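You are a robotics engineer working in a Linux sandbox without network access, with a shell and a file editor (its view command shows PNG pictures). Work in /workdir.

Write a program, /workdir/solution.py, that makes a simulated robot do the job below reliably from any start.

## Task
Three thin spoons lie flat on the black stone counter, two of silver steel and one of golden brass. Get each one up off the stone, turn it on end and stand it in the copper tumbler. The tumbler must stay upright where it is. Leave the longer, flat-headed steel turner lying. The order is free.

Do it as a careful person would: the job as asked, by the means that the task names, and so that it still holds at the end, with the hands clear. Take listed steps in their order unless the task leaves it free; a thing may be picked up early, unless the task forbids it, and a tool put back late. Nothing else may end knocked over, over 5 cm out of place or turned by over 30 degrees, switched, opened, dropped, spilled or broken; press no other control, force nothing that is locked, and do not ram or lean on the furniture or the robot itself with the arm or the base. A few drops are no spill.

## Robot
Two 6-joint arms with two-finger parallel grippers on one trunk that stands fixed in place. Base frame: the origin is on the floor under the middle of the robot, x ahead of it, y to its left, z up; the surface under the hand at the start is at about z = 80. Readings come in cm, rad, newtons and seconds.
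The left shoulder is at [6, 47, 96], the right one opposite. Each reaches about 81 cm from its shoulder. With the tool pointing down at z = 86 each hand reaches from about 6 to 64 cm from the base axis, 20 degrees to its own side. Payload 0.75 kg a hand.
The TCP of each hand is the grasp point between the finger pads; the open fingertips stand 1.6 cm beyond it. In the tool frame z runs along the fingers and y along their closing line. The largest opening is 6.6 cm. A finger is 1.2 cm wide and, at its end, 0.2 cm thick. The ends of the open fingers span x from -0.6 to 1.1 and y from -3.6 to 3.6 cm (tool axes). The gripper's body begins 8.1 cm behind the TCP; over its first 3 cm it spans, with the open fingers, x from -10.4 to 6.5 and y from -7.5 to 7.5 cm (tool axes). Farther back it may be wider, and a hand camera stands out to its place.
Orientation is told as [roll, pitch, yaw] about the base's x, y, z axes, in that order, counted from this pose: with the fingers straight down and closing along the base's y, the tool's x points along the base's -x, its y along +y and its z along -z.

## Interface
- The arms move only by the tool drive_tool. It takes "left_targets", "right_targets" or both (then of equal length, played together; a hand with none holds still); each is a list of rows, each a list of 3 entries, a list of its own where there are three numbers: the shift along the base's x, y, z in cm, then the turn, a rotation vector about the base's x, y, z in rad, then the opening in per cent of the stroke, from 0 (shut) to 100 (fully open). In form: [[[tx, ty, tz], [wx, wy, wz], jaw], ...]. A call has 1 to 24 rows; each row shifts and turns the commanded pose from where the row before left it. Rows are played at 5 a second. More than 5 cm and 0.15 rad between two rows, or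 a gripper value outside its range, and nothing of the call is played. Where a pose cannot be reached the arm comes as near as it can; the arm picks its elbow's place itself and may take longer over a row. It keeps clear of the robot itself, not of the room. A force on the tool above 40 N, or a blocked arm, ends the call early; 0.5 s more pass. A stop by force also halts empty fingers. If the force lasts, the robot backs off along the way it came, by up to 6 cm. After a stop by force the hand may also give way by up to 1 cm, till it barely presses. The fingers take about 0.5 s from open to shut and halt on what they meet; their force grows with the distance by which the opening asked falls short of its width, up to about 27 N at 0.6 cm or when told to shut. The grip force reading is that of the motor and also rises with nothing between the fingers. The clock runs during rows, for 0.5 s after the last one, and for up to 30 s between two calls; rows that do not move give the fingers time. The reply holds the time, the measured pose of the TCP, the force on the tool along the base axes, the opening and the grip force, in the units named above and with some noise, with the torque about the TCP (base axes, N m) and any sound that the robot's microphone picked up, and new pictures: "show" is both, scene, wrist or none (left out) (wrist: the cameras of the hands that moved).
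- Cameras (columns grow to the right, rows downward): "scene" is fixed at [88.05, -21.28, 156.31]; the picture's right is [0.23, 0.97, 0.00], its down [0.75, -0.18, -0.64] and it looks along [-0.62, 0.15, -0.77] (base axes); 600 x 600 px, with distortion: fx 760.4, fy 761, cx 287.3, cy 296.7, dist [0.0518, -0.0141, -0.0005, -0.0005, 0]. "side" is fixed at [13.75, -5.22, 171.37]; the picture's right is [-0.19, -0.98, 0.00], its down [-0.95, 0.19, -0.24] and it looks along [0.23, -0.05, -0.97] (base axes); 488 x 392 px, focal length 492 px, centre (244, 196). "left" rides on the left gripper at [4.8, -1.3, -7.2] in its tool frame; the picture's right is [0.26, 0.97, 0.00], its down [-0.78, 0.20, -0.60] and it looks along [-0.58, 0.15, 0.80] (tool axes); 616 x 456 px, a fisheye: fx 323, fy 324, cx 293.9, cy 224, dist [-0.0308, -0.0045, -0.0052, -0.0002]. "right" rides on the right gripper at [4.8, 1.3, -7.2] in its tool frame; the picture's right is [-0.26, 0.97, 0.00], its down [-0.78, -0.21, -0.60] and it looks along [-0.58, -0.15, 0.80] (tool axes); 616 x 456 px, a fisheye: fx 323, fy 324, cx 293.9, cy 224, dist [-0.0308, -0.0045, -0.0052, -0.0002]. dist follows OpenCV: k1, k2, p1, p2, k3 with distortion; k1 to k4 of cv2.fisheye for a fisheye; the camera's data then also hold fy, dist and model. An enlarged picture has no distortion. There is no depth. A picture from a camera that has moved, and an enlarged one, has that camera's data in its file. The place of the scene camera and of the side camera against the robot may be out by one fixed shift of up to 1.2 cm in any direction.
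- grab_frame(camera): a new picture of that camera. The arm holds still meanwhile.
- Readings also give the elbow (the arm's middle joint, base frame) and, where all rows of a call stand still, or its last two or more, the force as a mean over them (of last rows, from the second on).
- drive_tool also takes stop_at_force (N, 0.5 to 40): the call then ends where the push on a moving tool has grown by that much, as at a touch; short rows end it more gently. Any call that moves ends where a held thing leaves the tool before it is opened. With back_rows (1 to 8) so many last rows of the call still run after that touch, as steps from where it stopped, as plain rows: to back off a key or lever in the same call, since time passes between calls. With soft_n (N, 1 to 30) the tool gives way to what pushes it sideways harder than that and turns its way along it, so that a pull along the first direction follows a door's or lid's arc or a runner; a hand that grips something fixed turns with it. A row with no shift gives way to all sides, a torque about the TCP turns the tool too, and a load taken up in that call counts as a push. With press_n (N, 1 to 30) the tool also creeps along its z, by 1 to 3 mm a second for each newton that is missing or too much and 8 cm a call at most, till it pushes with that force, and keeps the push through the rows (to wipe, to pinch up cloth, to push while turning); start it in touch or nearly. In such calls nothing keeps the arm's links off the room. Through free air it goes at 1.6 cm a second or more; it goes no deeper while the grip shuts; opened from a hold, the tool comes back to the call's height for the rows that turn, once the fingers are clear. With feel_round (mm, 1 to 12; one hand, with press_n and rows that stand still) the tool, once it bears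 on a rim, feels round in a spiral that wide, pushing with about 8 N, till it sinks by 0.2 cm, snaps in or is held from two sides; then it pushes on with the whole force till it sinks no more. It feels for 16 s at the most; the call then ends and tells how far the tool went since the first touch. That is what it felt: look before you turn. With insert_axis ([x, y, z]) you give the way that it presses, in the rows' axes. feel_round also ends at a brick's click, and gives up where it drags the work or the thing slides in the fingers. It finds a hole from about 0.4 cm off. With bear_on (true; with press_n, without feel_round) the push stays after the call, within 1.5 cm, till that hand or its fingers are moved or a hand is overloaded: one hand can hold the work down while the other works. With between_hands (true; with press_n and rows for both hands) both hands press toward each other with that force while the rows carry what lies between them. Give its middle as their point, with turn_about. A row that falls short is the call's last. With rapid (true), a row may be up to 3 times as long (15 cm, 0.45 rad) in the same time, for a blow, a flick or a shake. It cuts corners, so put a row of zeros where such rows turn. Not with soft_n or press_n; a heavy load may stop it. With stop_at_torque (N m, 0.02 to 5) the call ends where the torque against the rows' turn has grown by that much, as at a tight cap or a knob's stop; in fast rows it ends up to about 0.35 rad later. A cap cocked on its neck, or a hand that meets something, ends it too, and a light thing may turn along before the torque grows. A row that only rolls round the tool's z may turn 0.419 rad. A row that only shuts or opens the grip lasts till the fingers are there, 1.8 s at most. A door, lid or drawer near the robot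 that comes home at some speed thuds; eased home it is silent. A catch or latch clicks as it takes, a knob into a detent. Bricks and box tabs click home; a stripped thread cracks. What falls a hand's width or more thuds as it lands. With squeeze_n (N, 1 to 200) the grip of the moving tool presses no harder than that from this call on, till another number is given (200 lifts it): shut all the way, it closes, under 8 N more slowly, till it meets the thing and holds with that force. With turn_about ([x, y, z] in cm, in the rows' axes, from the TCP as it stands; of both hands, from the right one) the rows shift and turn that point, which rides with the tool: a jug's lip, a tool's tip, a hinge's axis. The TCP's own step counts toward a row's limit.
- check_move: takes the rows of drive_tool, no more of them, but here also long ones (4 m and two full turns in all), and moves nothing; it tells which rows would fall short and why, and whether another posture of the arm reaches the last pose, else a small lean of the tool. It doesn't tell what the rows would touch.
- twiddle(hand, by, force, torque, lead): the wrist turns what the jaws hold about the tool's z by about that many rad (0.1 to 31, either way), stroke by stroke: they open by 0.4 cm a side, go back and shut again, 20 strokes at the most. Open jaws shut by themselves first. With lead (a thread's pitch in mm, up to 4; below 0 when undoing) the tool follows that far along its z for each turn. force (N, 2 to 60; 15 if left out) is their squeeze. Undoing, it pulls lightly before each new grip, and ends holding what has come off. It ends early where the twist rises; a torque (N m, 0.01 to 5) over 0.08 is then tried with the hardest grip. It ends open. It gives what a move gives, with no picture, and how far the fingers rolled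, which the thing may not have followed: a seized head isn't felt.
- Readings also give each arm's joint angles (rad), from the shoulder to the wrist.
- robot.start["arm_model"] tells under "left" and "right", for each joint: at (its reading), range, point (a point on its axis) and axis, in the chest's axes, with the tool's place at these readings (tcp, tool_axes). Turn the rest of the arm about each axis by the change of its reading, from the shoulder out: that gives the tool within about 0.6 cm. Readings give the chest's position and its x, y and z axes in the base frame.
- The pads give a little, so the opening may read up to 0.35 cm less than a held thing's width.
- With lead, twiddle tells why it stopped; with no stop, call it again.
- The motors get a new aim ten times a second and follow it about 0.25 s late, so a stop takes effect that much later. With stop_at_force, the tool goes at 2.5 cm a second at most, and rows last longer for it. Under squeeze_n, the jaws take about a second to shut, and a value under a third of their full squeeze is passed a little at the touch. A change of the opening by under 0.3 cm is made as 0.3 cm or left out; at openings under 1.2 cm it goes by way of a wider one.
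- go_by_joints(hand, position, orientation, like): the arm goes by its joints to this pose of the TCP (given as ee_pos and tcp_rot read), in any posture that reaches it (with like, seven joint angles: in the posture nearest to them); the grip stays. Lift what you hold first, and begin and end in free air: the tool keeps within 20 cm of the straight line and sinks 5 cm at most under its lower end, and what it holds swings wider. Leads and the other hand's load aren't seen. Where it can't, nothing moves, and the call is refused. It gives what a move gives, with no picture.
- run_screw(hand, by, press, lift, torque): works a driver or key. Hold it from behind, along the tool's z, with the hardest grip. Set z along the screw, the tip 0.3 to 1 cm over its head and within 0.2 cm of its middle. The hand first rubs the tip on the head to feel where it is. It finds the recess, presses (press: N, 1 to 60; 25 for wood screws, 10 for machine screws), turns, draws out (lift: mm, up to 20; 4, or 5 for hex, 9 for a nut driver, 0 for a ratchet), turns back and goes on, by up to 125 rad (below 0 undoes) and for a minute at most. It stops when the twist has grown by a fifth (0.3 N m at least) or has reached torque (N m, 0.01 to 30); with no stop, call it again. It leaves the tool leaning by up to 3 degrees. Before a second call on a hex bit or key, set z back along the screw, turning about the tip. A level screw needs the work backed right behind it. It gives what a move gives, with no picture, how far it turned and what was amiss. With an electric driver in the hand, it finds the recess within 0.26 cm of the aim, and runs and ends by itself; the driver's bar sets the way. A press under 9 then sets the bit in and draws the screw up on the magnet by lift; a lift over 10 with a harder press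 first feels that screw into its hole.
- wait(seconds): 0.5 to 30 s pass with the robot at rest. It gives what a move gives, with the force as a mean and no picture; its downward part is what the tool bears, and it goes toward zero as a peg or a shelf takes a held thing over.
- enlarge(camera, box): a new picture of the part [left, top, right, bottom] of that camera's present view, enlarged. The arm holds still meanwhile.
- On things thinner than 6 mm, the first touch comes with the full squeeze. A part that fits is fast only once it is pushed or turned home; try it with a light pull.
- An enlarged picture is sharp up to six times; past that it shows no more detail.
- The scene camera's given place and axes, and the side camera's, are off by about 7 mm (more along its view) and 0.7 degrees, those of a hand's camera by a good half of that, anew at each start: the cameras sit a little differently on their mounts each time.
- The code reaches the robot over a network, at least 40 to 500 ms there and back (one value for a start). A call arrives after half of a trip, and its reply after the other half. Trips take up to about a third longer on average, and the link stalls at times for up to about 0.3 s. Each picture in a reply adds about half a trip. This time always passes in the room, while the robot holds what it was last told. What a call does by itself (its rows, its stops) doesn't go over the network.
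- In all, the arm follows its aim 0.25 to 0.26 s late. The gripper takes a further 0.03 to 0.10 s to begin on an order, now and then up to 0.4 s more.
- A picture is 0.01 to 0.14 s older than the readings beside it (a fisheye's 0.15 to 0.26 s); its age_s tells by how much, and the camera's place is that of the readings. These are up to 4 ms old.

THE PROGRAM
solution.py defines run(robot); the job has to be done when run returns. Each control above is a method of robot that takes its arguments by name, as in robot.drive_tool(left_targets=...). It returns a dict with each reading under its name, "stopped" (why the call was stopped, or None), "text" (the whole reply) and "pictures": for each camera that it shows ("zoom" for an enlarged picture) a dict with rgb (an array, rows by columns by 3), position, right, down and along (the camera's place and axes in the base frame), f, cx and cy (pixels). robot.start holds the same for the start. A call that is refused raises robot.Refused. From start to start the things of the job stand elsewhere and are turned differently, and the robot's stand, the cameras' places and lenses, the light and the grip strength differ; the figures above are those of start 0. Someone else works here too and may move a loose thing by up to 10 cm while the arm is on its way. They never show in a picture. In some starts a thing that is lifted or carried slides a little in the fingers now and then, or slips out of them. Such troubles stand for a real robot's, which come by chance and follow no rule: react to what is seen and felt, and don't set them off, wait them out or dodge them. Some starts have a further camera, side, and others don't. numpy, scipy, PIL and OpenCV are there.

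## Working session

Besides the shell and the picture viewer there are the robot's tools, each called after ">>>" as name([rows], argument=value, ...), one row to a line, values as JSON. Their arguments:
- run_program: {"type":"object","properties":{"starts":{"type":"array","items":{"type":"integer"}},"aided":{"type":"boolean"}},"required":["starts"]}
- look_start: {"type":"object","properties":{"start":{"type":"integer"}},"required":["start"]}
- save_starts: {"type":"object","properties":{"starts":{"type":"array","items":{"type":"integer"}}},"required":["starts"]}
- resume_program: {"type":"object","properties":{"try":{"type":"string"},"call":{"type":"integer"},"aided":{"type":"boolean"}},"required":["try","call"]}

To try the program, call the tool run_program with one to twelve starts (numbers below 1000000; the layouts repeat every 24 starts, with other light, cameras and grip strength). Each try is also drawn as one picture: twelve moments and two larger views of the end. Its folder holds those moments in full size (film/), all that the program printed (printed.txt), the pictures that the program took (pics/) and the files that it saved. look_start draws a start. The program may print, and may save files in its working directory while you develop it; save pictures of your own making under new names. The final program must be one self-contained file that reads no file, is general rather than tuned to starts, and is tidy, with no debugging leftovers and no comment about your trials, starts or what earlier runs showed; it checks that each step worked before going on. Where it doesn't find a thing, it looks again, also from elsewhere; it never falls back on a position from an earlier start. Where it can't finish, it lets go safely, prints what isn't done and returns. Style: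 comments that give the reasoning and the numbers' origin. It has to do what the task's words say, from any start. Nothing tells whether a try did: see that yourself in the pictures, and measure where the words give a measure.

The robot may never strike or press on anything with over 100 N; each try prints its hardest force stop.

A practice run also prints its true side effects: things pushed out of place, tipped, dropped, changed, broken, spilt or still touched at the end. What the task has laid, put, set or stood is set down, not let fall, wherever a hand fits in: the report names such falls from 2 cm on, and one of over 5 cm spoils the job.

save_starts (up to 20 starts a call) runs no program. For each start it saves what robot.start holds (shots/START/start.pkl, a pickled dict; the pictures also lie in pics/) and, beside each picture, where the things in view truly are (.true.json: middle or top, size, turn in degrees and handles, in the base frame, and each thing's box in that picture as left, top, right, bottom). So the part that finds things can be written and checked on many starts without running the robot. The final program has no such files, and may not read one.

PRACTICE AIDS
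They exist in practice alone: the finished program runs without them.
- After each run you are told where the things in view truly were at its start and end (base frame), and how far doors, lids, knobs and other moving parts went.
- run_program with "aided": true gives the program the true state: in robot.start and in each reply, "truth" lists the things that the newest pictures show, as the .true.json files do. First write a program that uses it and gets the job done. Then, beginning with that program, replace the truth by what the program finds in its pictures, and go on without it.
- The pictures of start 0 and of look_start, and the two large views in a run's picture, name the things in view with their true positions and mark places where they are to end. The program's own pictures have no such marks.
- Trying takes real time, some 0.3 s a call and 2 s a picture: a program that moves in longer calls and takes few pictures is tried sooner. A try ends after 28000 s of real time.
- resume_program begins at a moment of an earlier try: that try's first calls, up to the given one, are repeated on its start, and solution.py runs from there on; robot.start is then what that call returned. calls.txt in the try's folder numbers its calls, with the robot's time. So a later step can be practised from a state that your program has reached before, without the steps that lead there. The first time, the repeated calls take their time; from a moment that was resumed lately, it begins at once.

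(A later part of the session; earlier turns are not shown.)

```bash
cd /workdir && ls && ls dev src && wc -l src/*.py && cat src/p1_base.py && cat src/p2_see.py
```

```text
dev
pics
runs
shots
solution.py
src
start0
dev:
a1.py
a2.py
build.py
cam.py
common.py
exp1.py
exp2.py
explib.py
kin.py
lg.py
m.png
mont.py
plantest.py
scene0.png
scene1.png
side.png
t_plan.py
t_rim.py
t_spoon.py
t_wrist.py

src:
p1_base.py
p2_see.py
p3_move.py
p4_job.py
   45 src/p1_base.py
  199 src/p2_see.py
  219 src/p3_move.py
  402 src/p4_job.py
  865 total
from collections import namedtuple
from itertools import product

import cv2
import numpy as np
from scipy.spatial.transform import Rotation

UP = np.array([0.0, 0.0, 1.0])
STONE_Z = 80.0
STEEL, BRASS = 15.55, 17.55
BOWL_A, BOWL_B = 1.95, 1.5
HANDLE_THICK = 0.3
RIM_Z, FLOOR_Z = 89.8, 80.4
RIM_R = 3.7


def rot(vector):
    return Rotation.from_rotvec(vector).as_matrix()


def rot_vector(matrix):
    return Rotation.from_matrix(matrix).as_rotvec()


def rot_z(angle):
    c, s = np.cos(angle), np.sin(angle)
    return np.array([[c, -s, 0], [s, c, 0], [0, 0, 1.0]])


def rot_y(angle):
    c, s = np.cos(angle), np.sin(angle)
    return np.array([[c, 0, s], [0, 1.0, 0], [-s, 0, c]])


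def level(yaw):
    return np.array([np.cos(yaw), np.sin(yaw), 0.0])


def wrap(angle):
    return (angle + np.pi) % (2 * np.pi) - np.pi


def norm(vectors):
    return np.linalg.norm(vectors, axis=-1)


class View:
    def __init__(self, picture):
        self.rgb = np.asarray(picture["rgb"], np.float32)
        self.red = np.ascontiguousarray(self.rgb[..., 0])
        self.ruddy = self.red - self.rgb[..., 1]
        self.eye = np.array(picture["position"], float)
        u, _, vt = np.linalg.svd(np.array([picture[k] for k in ("right", "down", "along")], float))
        self.axes = u @ vt
        self.focal = np.array([picture["f"], picture.get("fy") or picture["f"]])
        self.centre = np.array([picture["cx"], picture["cy"]])
        self.dist = picture.get("dist")
        self.fisheye = picture.get("model") == "fisheye"

    def project(self, points):
        x, y, z = np.moveaxis((points - self.eye) @ self.axes.T, -1, 0)
        if self.fisheye:
            radius = np.hypot(x, y) + 1e-9
            angle = np.arctan2(radius, z)
            gain = angle * np.polyval([*self.dist[::-1], 1], np.minimum(angle, 1.3) ** 2) / radius
            x, y = x * gain, y * gain
        else:
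            x, y = x / np.maximum(z, 1e-3), y / np.maximum(z, 1e-3)
            if self.dist is not None:
                k1, k2, p1, p2, k3 = self.dist
                r2 = np.minimum(x * x + y * y, 1.0)
                gain = np.polyval([k3, k2, k1, 1], r2)
                x, y = (x * gain + 2 * p1 * x * y + p2 * (r2 + 2 * x * x),
                        y * gain + 2 * p2 * x * y + p1 * (r2 + 2 * y * y))
        return np.stack([x, y], -1) * self.focal + self.centre


def sample(image, pixels):
    grid = pixels.reshape(-1, pixels.shape[-2], 2).astype(np.float32)
    values = cv2.remap(image, grid, None, cv2.INTER_LINEAR, borderMode=cv2.BORDER_REPLICATE)
    return values.reshape(pixels.shape[:-1] + image.shape[2:])


def edge_frames(view, points, tangents):
    """Pixels of outline points, the outward normals there and the pixels per cm along them."""
    pixels = view.project(points)
    along = view.project(points + 0.01 * tangents) - pixels
    normals = np.stack([-along[..., 1], along[..., 0]], -1) / (norm(along)[..., None] + 1e-9)
    return pixels, normals, view.focal[0] / norm(points - view.eye)


def fit_edges(view, image, contrast, shape, sigma, reaches):
    sigma = np.asarray(sigma, float)
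    guess = np.zeros(len(sigma))
    for reach in reaches:
        pixels, normals, scale = edge_frames(view, *shape(guess * sigma))
        window = np.maximum(reach * scale, 2.0)[:, None]
        offsets = window * np.linspace(-1, 1, 31)
        probes = pixels[:, None] + offsets[..., None] * normals[:, None]
        gap = normals[:, None] * np.maximum(window[..., None] / 12, 1.0)
        strength = (sample(image, probes - gap) - sample(image, probes + gap)) / contrast
        best = np.argmax(strength * (1 - 0.4 * (offsets / window) ** 2), axis=1)
        rows = np.arange(len(best))
        miss, found = offsets[rows, best], strength[rows, best]
        slopes = np.stack([np.sum((view.project(shape((guess + step) * sigma)[0]) - pixels) * normals, -1) / 1e-3
                           for step in 1e-3 * np.eye(len(sigma))], 1)
        step = np.zeros(len(sigma))
        for spread in (1.0, 0.5, 0.3):
            weight = np.clip(found, 0, 1) ** 2 / (1 + ((miss - slopes @ step) / (spread * window[:, 0])) ** 2) ** 2
            weighted = slopes.T * weight / 4
            step = np.linalg.solve(weighted @ slopes + np.eye(len(sigma)), weighted @ miss - guess)
        guess += step
    seen = (found > 0.5) & (np.abs(miss - slopes @ step) < np.maximum(0.1 * scale, 1.0))
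    return guess * sigma, seen


class Spoon:
    def __init__(self, end, axes, length):
        self.end, self.axes, self.length = end, axes, length

    @classmethod
    def lying(cls, bowl, yaw, length):
        end = np.array([bowl[0], bowl[1], STONE_Z + HANDLE_THICK]) - (length - BOWL_A) * level(yaw)
        return cls(end, rot_z(yaw), length)

    @property
    def yaw(self):
        return np.arctan2(self.axes[1, 0], self.axes[0, 0])

    def at(self, distance):
        return self.end + np.multiply.outer(distance, self.axes[:, 0])

    @property
    def middle(self):
        return self.at(self.length / 2)

    def moved(self, shift, turn, pivot):
        return Spoon(pivot + turn @ (self.end - pivot) + shift, turn @ self.axes, self.length)

    def nudged(self, change, pivot):
        return self.moved(self.axes @ change[:3], rot(self.axes @ change[3:]), pivot)

    def outline(self):
        t = np.linspace(0.03, 0.97, 16)
        side = np.c_[t * (self.length - 2 * BOWL_A), 0.475 - 0.21 * t, 0 * t]
        end = np.c_[np.zeros(6), np.linspace(-0.3, 0.3, 6), np.zeros(6)]
        a = np.linspace(-2.75, 2.75, 22)
        bowl = np.c_[self.length - BOWL_A + BOWL_A * np.cos(a), BOWL_B * np.sin(a), 0 * a + 0.2]
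        points = np.vstack([end, side, side * [1, -1, 1], bowl])
        tangents = np.vstack([[[0, -1, 0]] * 6, [[-1, 0, 0]] * 16, [[1, 0, 0]] * 16,
                              np.c_[-BOWL_A * np.sin(a), BOWL_B * np.cos(a), 0 * a]])
        return self.end + points @ self.axes.T, tangents @ self.axes.T


END, SIDES, BOWL = slice(0, 6), slice(6, 38), slice(38, 60)


def fit_spoon(view, spoon, pivot, sigma, reaches=(0.9, 0.6, 0.4, 0.25, 0.15, 0.15)):
    change, seen = fit_edges(view, view.red, 24, lambda c: spoon.nudged(c, pivot).outline(), sigma, reaches)
    return spoon.nudged(change, pivot), seen


CELL = 0.2


def plane_grid(middle, half, z):
    steps = np.arange(-half, half, CELL)
    x, y = np.meshgrid(middle[0] + steps, middle[1] + steps)
    return np.stack([x, y, np.full_like(x, z)], -1)


def shifted(image, offset):
    return np.roll(image, (-round(offset[1] / CELL), -round(offset[0] / CELL)), (0, 1))


def peaks(score, least, most):
    tops = np.nonzero((score == cv2.dilate(score, np.ones((21, 21)))) & (score > least))
    return sorted(zip(*tops), key=lambda cell: -score[cell])[:most]


def spoon_candidates(view, middle, half, yaws, tilt, pivot):
    plane = plane_grid(middle, half, STONE_Z + HANDLE_THICK)
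    top = np.log(sample(view.red, view.project(pivot + (plane - pivot) @ tilt.T)) + 10)
    top = cv2.GaussianBlur(top, (0, 0), 1.0)
    best, best_yaw = np.full_like(top, -1), np.zeros_like(top)
    for yaw in yaws:
        def at(image, along, across):
            return shifted(image, rot_z(yaw) @ [along, across, 0])

        def contrast(step):
            return np.maximum(step, -0.2) / (0.4 + np.abs(step))

        ridge = contrast(top - np.maximum(at(top, 0, 1), at(top, 0, -1)))
        handle = sum(at(ridge, -d, 0) for d in range(3, 13)) / 10
        ring = [(BOWL_A * np.cos(a), BOWL_B * np.sin(a)) for a in np.linspace(-2.4, 2.4, 7)]
        bowl = sum(contrast(at(top, 0.65 * u, 0.65 * v) - at(top, 1.3 * u, 1.3 * v)) for u, v in ring) / 7
        score = np.minimum(handle, bowl) + 0.25 * (handle + bowl)
        best_yaw[score > best] = yaw
        best = np.maximum(best, score)
    return [(plane[cell], float(best_yaw[cell])) for cell in peaks(best, 0.25, 12)]


def find_spoons(view, middle, half, yaws, pivot=None):
    found = []
    if pivot is None:
        tilts, sigma = [np.eye(3)], [1, 1, 1, 0.01, 0.01, 0.1]
    else:
        tilts, sigma = [rot(a * view.axes[0]) for a in (-0.08, -0.03, 0.03, 0.08)], [1, 1, 0.6, 0.04, 0.06, 0.1]
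    for tilt in tilts:
        about = view.eye if pivot is None else pivot
        for bowl, yaw in spoon_candidates(view, middle, half, yaws, tilt, about):
            for length in (STEEL, BRASS):
                guess = Spoon.lying(bowl, yaw, length).moved(0, tilt, about)
                spoon, seen = fit_spoon(view, guess, guess.middle if pivot is None else pivot, sigma)
                match = seen[SIDES].mean() * seen[BOWL].mean() * (0.8 + 0.2 * seen[END].mean())
                found.append((match, spoon, seen))
    best = []
    for f in sorted(found, key=lambda f: -f[0]):
        if all(norm(f[1].middle - b[1].middle) > 3 for b in best):
            best.append(f)
    return best


def rim_outline(centre):
    a = np.linspace(0, 2 * np.pi, 60, endpoint=False)
    return centre + RIM_R * np.c_[np.cos(a), np.sin(a), 0 * a], np.c_[-np.sin(a), np.cos(a), 0 * a]


def find_rim(view, middle, half, z=RIM_Z, height_doubt=1.0):
    plane = plane_grid(middle, half + 5, z)
    pixels = view.project(plane)
    copper = np.clip(sample(view.ruddy / (view.red + view.rgb[..., 1] + 20), pixels), 0, 0.3)
    copper = cv2.GaussianBlur(copper, (0, 0), 1.0)
    score = np.zeros_like(copper)
    for a in np.linspace(0, 2 * np.pi, 24, endpoint=False):
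        inside = np.minimum(shifted(copper, 2.3 * level(a)) + 0.1, shifted(copper, 3.2 * level(a)))
        score += np.maximum(inside - shifted(copper, 4.2 * level(a)), 0) / 24 / 0.3
    score[norm(plane[..., :2] - middle[:2]) > half] = 0
    found = []
    for cell in peaks(score, 0.1, 3):
        change, seen = fit_edges(view, view.ruddy, 20, lambda c: rim_outline(plane[cell] + c),
                                 [1, 1, height_doubt], (0.6, 0.4, 0.25, 0.15, 0.15))
        found.append((score[cell], seen.mean(), plane[cell] + change))
    return found
```

```bash
cd /workdir && cat src/p3_move.py
```

```text
DOWN = np.diag([-1.0, 1.0, -1.0])
NIP = np.array([0.55, 0.0, 1.5])
OPEN = 6.6
STILL = [[0, 0, 0], [0, 0, 0]]


class Trouble(Exception):
    """A step did not work: the job makes things safe, looks again and tries anew."""


def attitude(heading, lean):
    return rot_z(heading) @ rot_y(-lean) @ DOWN


def hand_hull(jaw):
    fingers = [(x, side * (jaw / 2 + 0.3 + 3.5 * t), 1.6 - 9.7 * t) for t in np.linspace(0, 1, 6)
               for x in (-0.6 - 3.5 * t, 1.1 + 2.5 * t) for side in (-1, 0, 1)]
    rail = [(x, y, z) for z in (-8.1, -11.1) for x in (-4.5, 0, 4.5) for y in (-7.5, -4, 0, 4, 7.5)]
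    motor = [(x, y, z) for z in (-8.1, -11.1) for x in (-10.4, -7.5, 6.5) for y in (-3.2, 0, 3.2)]
    camera = [(x, y, -6.5) for x in (3.3, 6.5) for y in (-3, 0, 3)]
    wrist = [(4.5 * np.cos(a), 4.5 * np.sin(a), z) for z in (-14, -18, -22) for a in np.arange(8) * np.pi / 4]
    return np.array(fingers + rail + motor + camera + wrist) - NIP


class Room:
    def __init__(self):
        self.rim = None
        self.lean_to = None

    def clearance(self, points):
        x, y, z = points.T
        gaps = [np.maximum(x - 20, z - 84), np.max([48 - x, y + 48, z - 93], axis=0)]
        if self.rim is not None:
            gaps.append(np.maximum(norm(points[:, :2] - self.rim[:2]) - RIM_R, z - RIM_Z))
            if self.lean_to is not None:
                handles = self.rim + 3.5 * level(self.lean_to)
                gaps.append(np.maximum(norm(points[:, :2] - handles[:2]) - 3.0, z - STONE_Z - BRASS))
        return np.min(gaps)


class Arm:
    def __init__(self, robot, name, room):
        self.robot, self.name, self.room = robot, name, room
        self.reading = robot.start
        self.jaw = OPEN
        self.held = None
        model = robot.start["arm_model"][name]
        self.real = [i for i, axis in enumerate(model["axis"]) if norm(axis) > 0.5]
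        self.limits = np.array([model["range"][i] for i in self.real])
        points = np.array([model["point"][i] for i in self.real])
        at = np.array(model["at"])[self.real]
        self.shoulder = np.array(robot.start["chest position"]) + points[1]
        self.sign = np.sign(model["axis"][0][2])
        upper = points[2] - points[1]
        self.upper, self.fore = norm(upper), norm(points[4] - points[2])
        self.hand = np.array([0, 0, norm(model["tcp"] - points[4])]) + NIP
        self.crank = np.arctan2(upper @ level(self.sign * at[0]), upper[2]) - at[1]

    @property
    def axes(self):
        return Rotation.from_euler("xyz", self.reading[self.name + "_tcp_rot"]).as_matrix() @ DOWN

    @property
    def nip(self):
        return np.array(self.reading[self.name + "_ee_pos"]) + self.axes @ NIP

    @property
    def joints(self):
        return np.array(self.reading[self.name + "_joint angles"])[self.real]

    @property
    def width(self):
        return self.reading[self.name + "_gripper_width"]

    def chain(self, q):
        base = rot_z(self.sign * q[0])
        fore = base @ rot_y(q[1] + q[2])
        axes = fore @ rot_z(self.sign * q[3]) @ rot_y(q[4]) @ rot_z(self.sign * q[5])
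        elbow = self.shoulder + self.upper * (base @ rot_y(q[1] + self.crank))[:, 2]
        wrist = elbow + self.fore * fore[:, 2]
        return elbow, wrist, wrist + axes @ self.hand, axes

    def solve(self, nip, axes, spare=0.3):
        wrist = nip - axes @ self.hand - self.shoulder
        span = norm(wrist)
        if not 12 < span < self.upper + self.fore - spare:
            return None
        yaw = np.arctan2(wrist[1], wrist[0])
        bend = np.arccos((span ** 2 - self.upper ** 2 - self.fore ** 2) / (2 * self.upper * self.fore))
        lift = np.arccos(wrist[2] / span) - np.arctan2(self.fore * np.sin(bend), self.upper + self.fore * np.cos(bend))
        m = (rot_z(yaw) @ rot_y(lift + bend)).T @ axes
        q = np.array([self.sign * yaw, lift - self.crank, bend + self.crank, self.sign * np.arctan2(m[1, 2], m[0, 2]),
                      np.arccos(np.clip(m[2, 2], -1, 1)), self.sign * np.arctan2(m[2, 1], -m[2, 0])])
        margin = 0.02 + 0.07 * spare
        inside = np.all(q > self.limits[:, 0] + margin) and np.all(q < self.limits[:, 1] - margin)
        return q if inside and q[4] > 0.2 + margin else None

    def body(self, q, hull):
        elbow, wrist, nip, axes = self.chain(q)
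        forearm = np.linspace(wrist, elbow, 7) - 4 * UP
        return np.vstack([nip + hull @ axes.T, forearm])

    def reaches(self, poses, spare, jaw=None):
        postures = [self.solve(nip, axes, spare) for nip, axes in poses]
        if any(q is None for q in postures) or np.abs(np.diff(postures, axis=0)).max(initial=0) > 0.7:
            return None
        if jaw is not None:
            hull = hand_hull(jaw)
            if min(self.room.clearance(self.body(q, hull)) for q in postures) < 0.8 + 0.6 * spare:
                return None
        return np.array(postures)

    def play(self, steps, **options):
        rows = [[list(map(float, shift)), list(map(float, turn)), 100 * self.jaw / OPEN] for shift, turn in steps]
        for first in range(0, len(rows), 24):
            self.reading = self.robot.drive_tool(**{self.name + "_targets": rows[first:first + 24]}, **options)
            if self.held is not None and self.width < 0.25:
                self.held = None
                raise Trouble("the spoon slipped out of the fingers")
            if self.reading["stopped"]:
                return False
        return True

    def follow(self, poses, stride=3.5, swing=0.13):
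        steps, last, last_axes = [], self.nip - self.axes @ NIP, self.axes
        for nip, axes in poses:
            tcp = nip - axes @ NIP
            shift, turn = tcp - last, rot_vector(axes @ last_axes.T)
            count = int(max(norm(shift) / stride, norm(turn) / swing)) + 1
            steps += [(shift / count, turn / count)] * count
            last, last_axes = tcp, axes
        return self.play(steps + [STILL])

    def move(self, nip, axes, stride=1.5, within=1.0, tries=2):
        stops = 0
        for _ in range(tries):
            while not self.follow([(nip, axes)], stride, 0.04 * stride):
                stops += 1
                if stops > 1:
                    raise Trouble("the %s arm was stopped: %s" % (self.name, self.reading["stopped"]))
            if norm(self.nip - nip) < within:
                break

    def rise(self, height):
        goal, axes = self.nip + height * UP, self.axes
        for _ in range(5):
            self.follow([(goal + 0.7 * UP, axes)], 1.2)
            if self.nip[2] > goal[2] - 1:
                return
        raise Trouble("the %s hand does not rise" % self.name)

    def route(self, goal):
        hull, centre = hand_hull(self.jaw), np.zeros(3)
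        if self.held is not None:
            hull, centre = np.vstack([hull, self.held.at(np.linspace(0, self.held.length, 6))]), self.held.middle

        def room_at(q):
            points = self.body(q, hull)
            return min(self.room.clearance(points), points[:, 2].min() - STONE_Z)

        share = np.linspace(0, 1, 25)
        postures = self.joints + np.outer(share, goal - self.joints)
        poses = [self.chain(q)[2:] for q in postures]
        arc = np.array([nip + axes @ centre for nip, axes in poses])
        line = arc[0] + np.outer(share, arc[-1] - arc[0])
        if self.held is not None:
            line[:, 2] = np.maximum(arc[0, 2] - 25 * share, arc[-1, 2] - 40 * (1 - share)).clip(min(arc[[0, -1], 2]))
        need = np.minimum(4.5, np.minimum(room_at(postures[0]) + 12 * share, room_at(goal) + 12 * (1 - share)) - 0.2)
        for straight in (1.0, 0.6, 0.3, 0.0):
            path = arc + straight * (line - arc)

            def posture(i, lift):
                return self.solve(path[i] - poses[i][1] @ centre + lift * UP, poses[i][1], 0.1)

            def fits(i, lift):
                q = posture(i, lift)
                return q is not None and room_at(q) > need[i]

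            lifts = np.array([next((h for h in np.arange(0, 24, 1.0) if fits(i, h)), np.inf) for i in range(25)])
            if np.isinf(lifts).any():
                continue
            lifts = np.max(lifts - 1.5 * np.abs(np.arange(25)[:, None] - np.arange(25)), axis=1)
            lifted = [posture(i, lifts[i]) for i in range(25)]
            if all(q is not None for q in lifted) and np.abs(np.diff(lifted, axis=0)).max() < 0.45:
                return [self.chain(q)[2:] for q in lifted + [goal]]
        raise Trouble("no free way for the %s arm" % self.name)

    def travel(self, nip, axes):
        goal = self.solve(nip, axes, 0.15)
        if goal is None:
            raise Trouble("out of the %s arm's reach" % self.name)
        for _ in range(3):
            poses, kept = self.route(goal), [(self.nip, self.axes)]
            for pose, after in zip(poses, poses[1:]):
                if norm(after[0] - kept[-1][0]) > 3.4 or norm(rot_vector(after[1] @ kept[-1][1].T)) > 0.125:
                    kept.append(pose)
            if self.follow(kept[1:] + poses[-1:]):
                return
            self.rise(2)
        raise Trouble("the %s arm was stopped: %s" % (self.name, self.reading["stopped"]))

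    def grip(self, jaw):
        self.jaw = jaw
        self.play([STILL] * 3)

    def press(self, jaw, force, rows):
        self.jaw = jaw
        self.play([STILL] * rows, press_n=force, insert_axis=[0, 0, -1])

    def look(self):
        return View(self.robot.grab_frame(camera=self.name)["pictures"][self.name])

    def park(self):
        home = self.shoulder + [20, 0, 12]
        self.jaw = OPEN
        if norm(self.nip - home) > 5:
            self.travel(home, attitude(0, 0))
```

```bash
cd /workdir && cat src/p4_job.py
```

```text
GRIP_AT = 2.6
PINCH_Z = STONE_Z + 0.15
PICK_JAW = 3.4
LEANS = np.radians([20, 30, 10])
HOVER = 2.0
PLACES = [(0.0, 0.7, 0.13), (-0.5, -0.3, 0.19), (-0.9, -1.2, 0.24)]

Grasp = namedtuple("Grasp", "arm along swing lean")


def grasp_poses(spoon, grasp, caution=1.0):
    heading = spoon.yaw + grasp.swing
    axes = attitude(heading, grasp.lean)
    point = np.append(spoon.at(grasp.along)[:2], PINCH_Z)
    behind = np.max((point - spoon.at(np.array([0, spoon.length]))) @ level(heading))
    back = caution * max(behind - 1.2 + 6.5 * grasp.lean, 0)
    return [(point - back * level(heading) + 7 * UP, axes), (point + 4 * UP, axes), (point, axes)]


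def strain(postures):
    return 2 * max(0, 0.7 - postures[:, 4].min()) + max(0, 0.9 - postures[:, 2].min())


def in_hand(grasp, length):
    axes = attitude(0, grasp.lean).T
    return Spoon(axes @ [-grasp.along, 0, HANDLE_THICK / 2], axes, length)


def hang(held, tip, approach, tilt=0.0):
    pitch = np.arctan2(held.axes[2, 0], -held.axes[0, 0])
    axes = attitude(approach + np.pi, pitch - np.pi / 2 + tilt)
    return tip - axes @ held.at(held.length), axes


def gap_between(one, other):
    return norm(one[:, None, :2] - other[None, :, :2]).min()


def along(spoon):
    return spoon.at(np.linspace(0, spoon.length, 16))


def unbent(spoon, nip):
    tilt = rot_z(spoon.yaw) @ spoon.axes.T
    return spoon.moved(0, tilt, nip)


class Job:
    def __init__(self, robot):
        self.robot = robot
        self.room = Room()
        self.arms = [Arm(robot, name, self.room) for name in ("left", "right")]
        self.stood = 0
        self.lying = []
        self.views = []
        self.failures = []
        self.rim_is_rough = True
        self.rest = None

    # ---- looking

    def note(self, view, pivot=None):
        self.views.append(view)
        middle = np.array([48.0, 0.0])
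        for match, spoon, seen in find_spoons(view, middle, 56, np.radians(np.arange(0, 360, 4)), pivot):
            spoon = spoon if pivot is None else unbent(spoon, pivot)
            on_counter = 22 < spoon.middle[0] < 80 and abs(spoon.middle[1]) < 55
            if match > 0.56 and seen[SIDES].mean() > 0.75 and on_counter:
                twin = [s for s in self.lying if norm(s.middle - spoon.middle) < 6 and abs(wrap(s.yaw - spoon.yaw)) < 0.4]
                if not twin:
                    self.lying.append(spoon)
        return [r[2] for r in find_rim(view, middle, 42, height_doubt=0.01) if r[0] > 0.4 and r[1] > 0.45][:1]

    def update_rim(self, rims):
        if rims and (self.room.rim is None or min(norm((r - self.room.rim)[:2]) for r in rims) > 4):
            self.room.rim = np.mean([r for r in rims if norm(r - rims[0]) < 6], axis=0)
            self.rim_is_rough = True

    def survey(self):
        for arm in self.arms:
            arm.park()
        self.lying, self.views, rims = [], [], []
        for camera in ("scene", "side"):
            if camera in self.robot.start["pictures"]:
                rims += self.note(View(self.robot.grab_frame(camera=camera)["pictures"][camera]))
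        self.update_rim(rims)
        if self.room.rim is None or not (self.candidates() or self.stood >= 3):
            self.search()

    def search(self):
        for arm in self.arms:
            side = np.sign(arm.shoulder[1])
            for x, y, lean in ((30, 34, 0.1), (40, 32, 0.3), (40, 10, 0.3), (30, 10, 0.1)):
                arm.travel(np.array([x, side * y, STONE_Z + 28]), attitude(0, lean))
                rims = self.note(arm.look(), arm.nip)
                if self.room.rim is None:
                    self.update_rim(rims)
            arm.park()
            if self.room.rim is not None and len(self.candidates()) + self.stood >= 3:
                return

    def failed_at(self, spoon):
        return [grasp for place, grasp in self.failures if norm(place - spoon.middle) < 4]

    def candidates(self):
        return [s for s in self.lying if len(self.failed_at(s)) < 5]

    def is_bare(self, spoon):
        for view in self.views:
            plane = plane_grid(spoon.middle, 13, STONE_Z)
            top = cv2.medianBlur(np.log(sample(view.red, view.project(plane)) + 10), 5)
            bright = plane[top > np.median(top) + 0.8]
            mine = [along(s) for s in self.lying]
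            bright = bright[norm(bright[:, None, :2] - np.vstack(mine)[:, :2]).min(axis=1) > 4]
            bright = bright[norm(view.project(bright) - view.project(self.room.rim)) > 5.5 * view.focal[0] / norm(
                view.eye - self.room.rim)]
            if len(bright) and gap_between(bright, along(spoon)) < 4:
                return False
        return True

    # ---- planning

    def grasp_cost(self, spoon, grasp, spare):
        poses = grasp_poses(spoon, grasp)
        postures = grasp.arm.reaches(poses[1:], spare, PICK_JAW)
        if postures is None:
            return None
        for caution in (1.0, 0.6, 0.3):
            if grasp.arm.reaches(grasp_poses(spoon, grasp, caution)[:2], spare / 2, OPEN) is not None:
                return strain(postures) + 1 - caution + self.failed_at(spoon).count(grasp), caution
        return None

    def approaches(self, arm, lean, spare):
        found = []
        for approach in np.radians(np.arange(-150, 151, 10)):
            poses = [hang(in_hand(Grasp(arm, GRIP_AT, 0, lean), length), self.room.rim + height * UP, approach, tilt)
                     for length, height, tilt in ((BRASS, HOVER + 8, 0), (STEEL, HOVER, 0), (STEEL, -9, 0.24))]
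            postures = arm.reaches(poses, spare)
            if postures is not None:
                wanted = 0 if self.room.lean_to is None else self.room.lean_to
                found.append((abs(wrap(approach - wanted)) + strain(postures), approach))
        return min(found, default=None)

    def plan_standing(self, spoon, spare):
        plans = []
        for (arm, rank), way in self.ways.items():
            grasp = Grasp(arm, GRIP_AT, 0, LEANS[rank])
            cost = way and self.grasp_cost(spoon, grasp, spare)
            if cost:
                plans.append((cost[0] + way[0] + 0.25 * rank, grasp, way[1]))
        return min(plans, key=lambda plan: plan[0], default=None)

    def plan_shifting(self, spoon, spare):
        grasps = []
        for arm, place, flip, skew, lean in product(self.arms, (GRIP_AT, 5, 7.5, spoon.length - 5.5), (0, np.pi),
                                                    (0, -0.3, 0.3, -0.6, 0.6), np.radians([15, 0, 30, -15, 40])):
            grasp = Grasp(arm, place, flip + skew, lean)
            cost = self.grasp_cost(spoon, grasp, spare)
            if cost:
                grasps.append((cost[0] + abs(lean - 0.25) + 2 * abs(skew), grasp, flip))
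        grasps.sort(key=lambda g: g[0])
        others = [along(s) for s in self.lying if norm(s.middle - spoon.middle) > 4]
        targets = [Spoon(np.array([x, y, STONE_Z + HANDLE_THICK]) - spoon.length / 2 * level(yaw), rot_z(yaw), spoon.length)
                   for x, y, yaw in product(range(38, 56, 4), range(-32, 33, 4), np.radians(np.arange(-180, 180, 20)))]
        best = None
        for effort, target in sorted(((norm(t.middle - spoon.middle) / 20 + abs(wrap(t.yaw - spoon.yaw)) / 4, t)
                                      for t in targets), key=lambda pair: pair[0]):
            if not grasps or best and effort + grasps[0][0] > best[0]:
                break
            line = along(target)
            if (line[:, 0].min() < 35 or np.abs(line[:, 1]).max() > 37 or gap_between(line, self.room.rim[None]) < 10
                    or any(gap_between(line, other) < 6 for other in others)):
                continue
            then = self.plan_standing(target, 3.5)
            if then is None:
                continue
            for cost, grasp, flip in grasps:
                total = effort + cost + then[0] / 2
                if best and total > best[0]:
                    break
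                poses = grasp_poses(target, grasp._replace(swing=flip))[1:]
                if grasp.arm.reaches(poses, 1.5, PICK_JAW) is not None:
                    if self.is_bare(target):
                        best = (total, grasp, target)
                    break
        return best

    def plan(self, spoon, spare):
        self.ways = {(arm, rank): self.approaches(arm, lean, 2.5 if self.rim_is_rough else 1.8)
                     for arm in self.arms for rank, lean in enumerate(LEANS)}
        standing = self.plan_standing(spoon, spare)
        if standing and standing[0] < 2.0:
            return standing
        shifting = self.plan_shifting(spoon, spare)
        return shifting or standing

    # ---- the steps

    def sight_rim(self, arm, half):
        rims = [r for r in find_rim(arm.look(), self.room.rim, half, height_doubt=2.0) if r[0] > 0.4 and r[1] > 0.5]
        if not rims:
            self.room.rim = None
            raise Trouble("the tumbler is not where it was seen")
        return rims[0][2]

    def measure_tumbler(self, arm, held, approach):
        arm.travel(*hang(held, self.room.rim + (HOVER + 12) * UP, approach))
        for _ in range(3):
            aim = np.append(self.room.rim[:2], RIM_Z)
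            arm.move(*hang(held, aim + (HOVER + 8) * UP, approach), within=2)
            high, high_nip = self.sight_rim(arm, 14), arm.nip
            self.room.rim = np.append(high[:2], RIM_Z)
            if norm((high - aim)[:2]) < 3:
                break
        arm.move(high_nip - 8 * UP, arm.axes, within=1.5)
        low = self.sight_rim(arm, 4)
        sunk = arm.nip - high_nip
        turn = np.cross(sunk + high - low, sunk) / norm(sunk) ** 2
        plumb = rot(turn * min(1, 0.12 / (norm(turn) + 1e-9)))
        self.room.rim = arm.nip + plumb @ (low - arm.nip)
        self.rim_is_rough = False
        return plumb

    def sight_spoon(self, spoon, grasp):
        arm = grasp.arm
        caution = self.grasp_cost(spoon, grasp, 0.3)[1]
        arm.travel(*grasp_poses(spoon, grasp, caution)[0])
        found = find_spoons(arm.look(), spoon.at(spoon.length - BOWL_A), 22,
                            spoon.yaw + np.radians(np.arange(-24, 25, 4)), arm.nip)
        found = [(norm(s.middle - spoon.middle) / 20 - match, s) for match, s, seen in found
                 if match > 0.35 and seen[SIDES].mean() > 0.6 and norm(s.middle - spoon.middle) < 11]
        if not found:
            raise Trouble("no spoon where one was seen")
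        return min(found, key=lambda f: f[0])[1]

    def track(self, arm, spoon):
        spoon, seen = fit_spoon(arm.look(), spoon, arm.nip, [0.6, 0.6, 0.4, 0.01, 0.02, 0.05])
        if seen[SIDES].mean() < 0.45 or seen[END].mean() + seen[BOWL].mean() < 0.4:
            raise Trouble("the spoon is no longer under the hand")
        return spoon

    def pick(self, spoon, grasp):
        arm = grasp.arm
        arm.jaw = PICK_JAW + 2 * abs(np.sin(grasp.swing))
        point, axes = grasp_poses(unbent(spoon, arm.nip), grasp)[2]
        arm.move(point + 4 * UP, axes, within=2)
        for height in (2.2, 1.8, 1.6, 1.6):
            arm.move(point + height * UP, axes, 1.0, tries=1)
            spoon = self.track(arm, spoon)
            flat = unbent(spoon, arm.nip)
            point, axes = grasp_poses(flat, grasp)[2]
            point[2] = np.clip(flat.end[2] - HANDLE_THICK / 2, PINCH_Z - 0.5, PINCH_Z + 0.8)
            off = flat.axes.T @ (arm.nip - point)
            if abs(off[0]) < 0.5 and abs(off[1]) < 0.4 and off[2] < 2.8 and norm(rot_vector(axes @ arm.axes.T)) < 0.05:
                break
        arm.press(arm.jaw, 6, 10)
        spoon = self.track(arm, spoon)
        off = spoon.axes.T @ (arm.nip - spoon.at(grasp.along))
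        if abs(off[0]) > 1.3 or abs(off[1]) > 1.0 or off[2] > 0.9:
            raise Trouble("the fingertips came down beside the mark")
        arm.press(2.0 + 1.5 * abs(np.sin(grasp.swing)), 8, 5)
        arm.press(0, 8, 6)
        if arm.width < 0.3:
            raise Trouble("the fingers shut on nothing")
        self.rest = (arm.nip, arm.axes)
        held = spoon.moved(-arm.nip, np.eye(3), 0).moved(0, arm.axes.T, np.zeros(3))
        normal = held.axes[:, 2]
        skew = np.arcsin(held.axes[1, 0]) * np.sign(np.cross(normal, held.axes[:, 0])[1])
        held = held.moved(0, rot(-skew * normal), held.at(-held.end @ held.axes[:, 0]))
        arm.held = held.moved([0, -held.end[1], 0], np.eye(3), 0)
        if grasp.swing == 0:
            self.refit(arm, [0.3, 0.4, 0.1, 0.01, 0.01, 0.02])
        arm.rise(3)
        if grasp.swing == 0:
            self.refit(arm, [0.3, 0.1, 0.1, 0.01, 0.08, 0.02])

    def refit(self, arm, sigma):
        before = arm.held.moved(arm.nip, arm.axes, np.zeros(3))
        spoon, seen = fit_spoon(arm.look(), before, arm.nip, sigma, (0.6, 0.4, 0.25, 0.15, 0.15))
        held = spoon.moved(-arm.nip, np.eye(3), 0).moved(0, arm.axes.T, np.zeros(3))
        if seen[END].mean() >= 0.5 and abs(held.axes[1, 0]) < 0.07:
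            arm.held = held
        return seen

    def set_down(self, arm, nip, axes):
        arm.travel(nip + 3.5 * UP, axes)
        arm.move(nip + 1.0 * UP, axes, 0.8, tries=1)
        for _ in range(3):
            before = arm.nip[2]
            arm.move(nip - 0.2 * UP, axes, 0.4, tries=1)
            if arm.nip[2] < nip[2] + 0.3 or before - arm.nip[2] < 0.1 and arm.nip[2] < nip[2] + 1.0:
                break
        arm.held = None
        arm.grip(2.5)
        arm.rise(5)

    def shift(self, grasp, target):
        flip = np.pi * round(grasp.swing / np.pi)
        nip, axes = grasp_poses(target, grasp._replace(swing=flip))[2]
        nip[2] = self.rest[0][2]
        self.set_down(grasp.arm, nip, axes)

    def stand(self, arm, approach, plumb):
        ahead = level(approach)
        entry, foot, tilt = PLACES[min(self.stood, 2)]
        nominal = hang(arm.held, self.room.rim, approach)[1]
        held = arm.held.moved(0, nominal.T @ plumb @ nominal, np.zeros(3))

        def pose(offset, height, tilt=0.0):
            return hang(held, self.room.rim + offset * ahead + height * UP, approach, tilt)

        def tip():
            return arm.nip + arm.axes @ held.at(held.length) - self.room.rim

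        arm.travel(*pose(entry - 1, HOVER + 3))
        for _ in range(4):
            arm.move(*pose(entry, HOVER), 1.0, tries=1)
            expected = arm.nip + plumb.T @ (self.room.rim - arm.nip)
            view = arm.look()
            change, seen = fit_edges(view, view.ruddy, 20, lambda c: rim_outline(expected + c), [0.5, 0.5, 0.02],
                                     (0.9, 0.6, 0.4, 0.25, 0.15))
            if seen.mean() < 0.12:
                raise Trouble("the tumbler is not under the spoon")
            if seen.mean() > 0.2:
                self.room.rim = self.room.rim + change
            if norm((tip() - entry * ahead)[:2]) < 0.4:
                break
        depth = FLOOR_Z - RIM_Z
        for share, height in ((0, 0.5), (0, -2), (0.6, -5.5), (1, depth + 1.5), (1, depth + 0.4)):
            arm.move(*pose(entry + share * (foot - entry), height, share * tilt), 0.6, tries=1)
        if tip()[2] > depth + 1.2:
            arm.move(*pose(foot, depth + 0.4, tilt), 0.4, tries=1)
        if tip()[2] > depth + 3.5:
            raise Trouble("the spoon does not go down into the tumbler")
        arm.held = None
        arm.grip(2.2)
        self.stood += 1
        if self.room.lean_to is None:
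            self.room.lean_to = approach
        arm.move(arm.nip - 3 * ahead + 7 * UP, arm.axes, within=3)
        arm.jaw = OPEN
        arm.move(*pose(0, HOVER + 2), 2.5, within=3)
        self.sight_rim(arm, 4)

    def work_on(self, spoon):
        spare = 1.5
        for _ in range(3):
            plan = self.plan(spoon, spare) or self.plan(spoon, 0.4)
            if plan is None:
                self.failures += [(spoon.middle, None)] * 2
                raise Trouble("a spoon lies out of reach")
            _, grasp, aim = plan
            arm, standing = grasp.arm, not isinstance(aim, Spoon)
            for other in self.arms:
                if other is not arm:
                    other.park()
            if standing:
                plumb = self.measure_tumbler(arm, in_hand(grasp, spoon.length), aim)
            if self.grasp_cost(spoon, grasp, 0.3) is None:
                continue
            self.failures.append((spoon.middle, grasp))
            seen = self.sight_spoon(spoon, grasp)
            spoon, spare = unbent(seen, arm.nip), 0.8
            if arm.reaches(grasp_poses(spoon, grasp)[1:], 0.4, PICK_JAW) is None:
                continue
            self.pick(seen, grasp)
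            if standing:
                self.stand(arm, aim, plumb)
            else:
                self.shift(grasp, aim)
            self.failures.pop()
            return

    def make_safe(self):
        for arm in self.arms:
            if arm.held is not None:
                if self.room.rim is not None and norm((arm.nip - self.room.rim)[:2]) < 6 and arm.nip[2] > RIM_Z:
                    arm.rise(max(RIM_Z + arm.held.length + 2 - arm.nip[2], 1))
                self.set_down(arm, *self.rest)
            elif arm.nip[2] < STONE_Z + 4:
                arm.grip(PICK_JAW)
                arm.rise(5)

    def run(self):
        for _ in range(20):
            try:
                self.make_safe()
                self.survey()
                if self.room.rim is None or not self.candidates():
                    break
                self.work_on(min(self.candidates(), key=lambda s: (len(self.failed_at(s)) // 2,
                                                                   gap_between(along(s), self.room.rim[None]))))
            except (Trouble, self.robot.Refused) as trouble:
                print("Trying again:", trouble)
        if self.stood < 3 or self.lying:
            print("Not done: %d of the 3 spoons stand in the tumbler." % min(self.stood, 3 - len(self.lying)))


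def run(robot):
    Job(robot).run()
```

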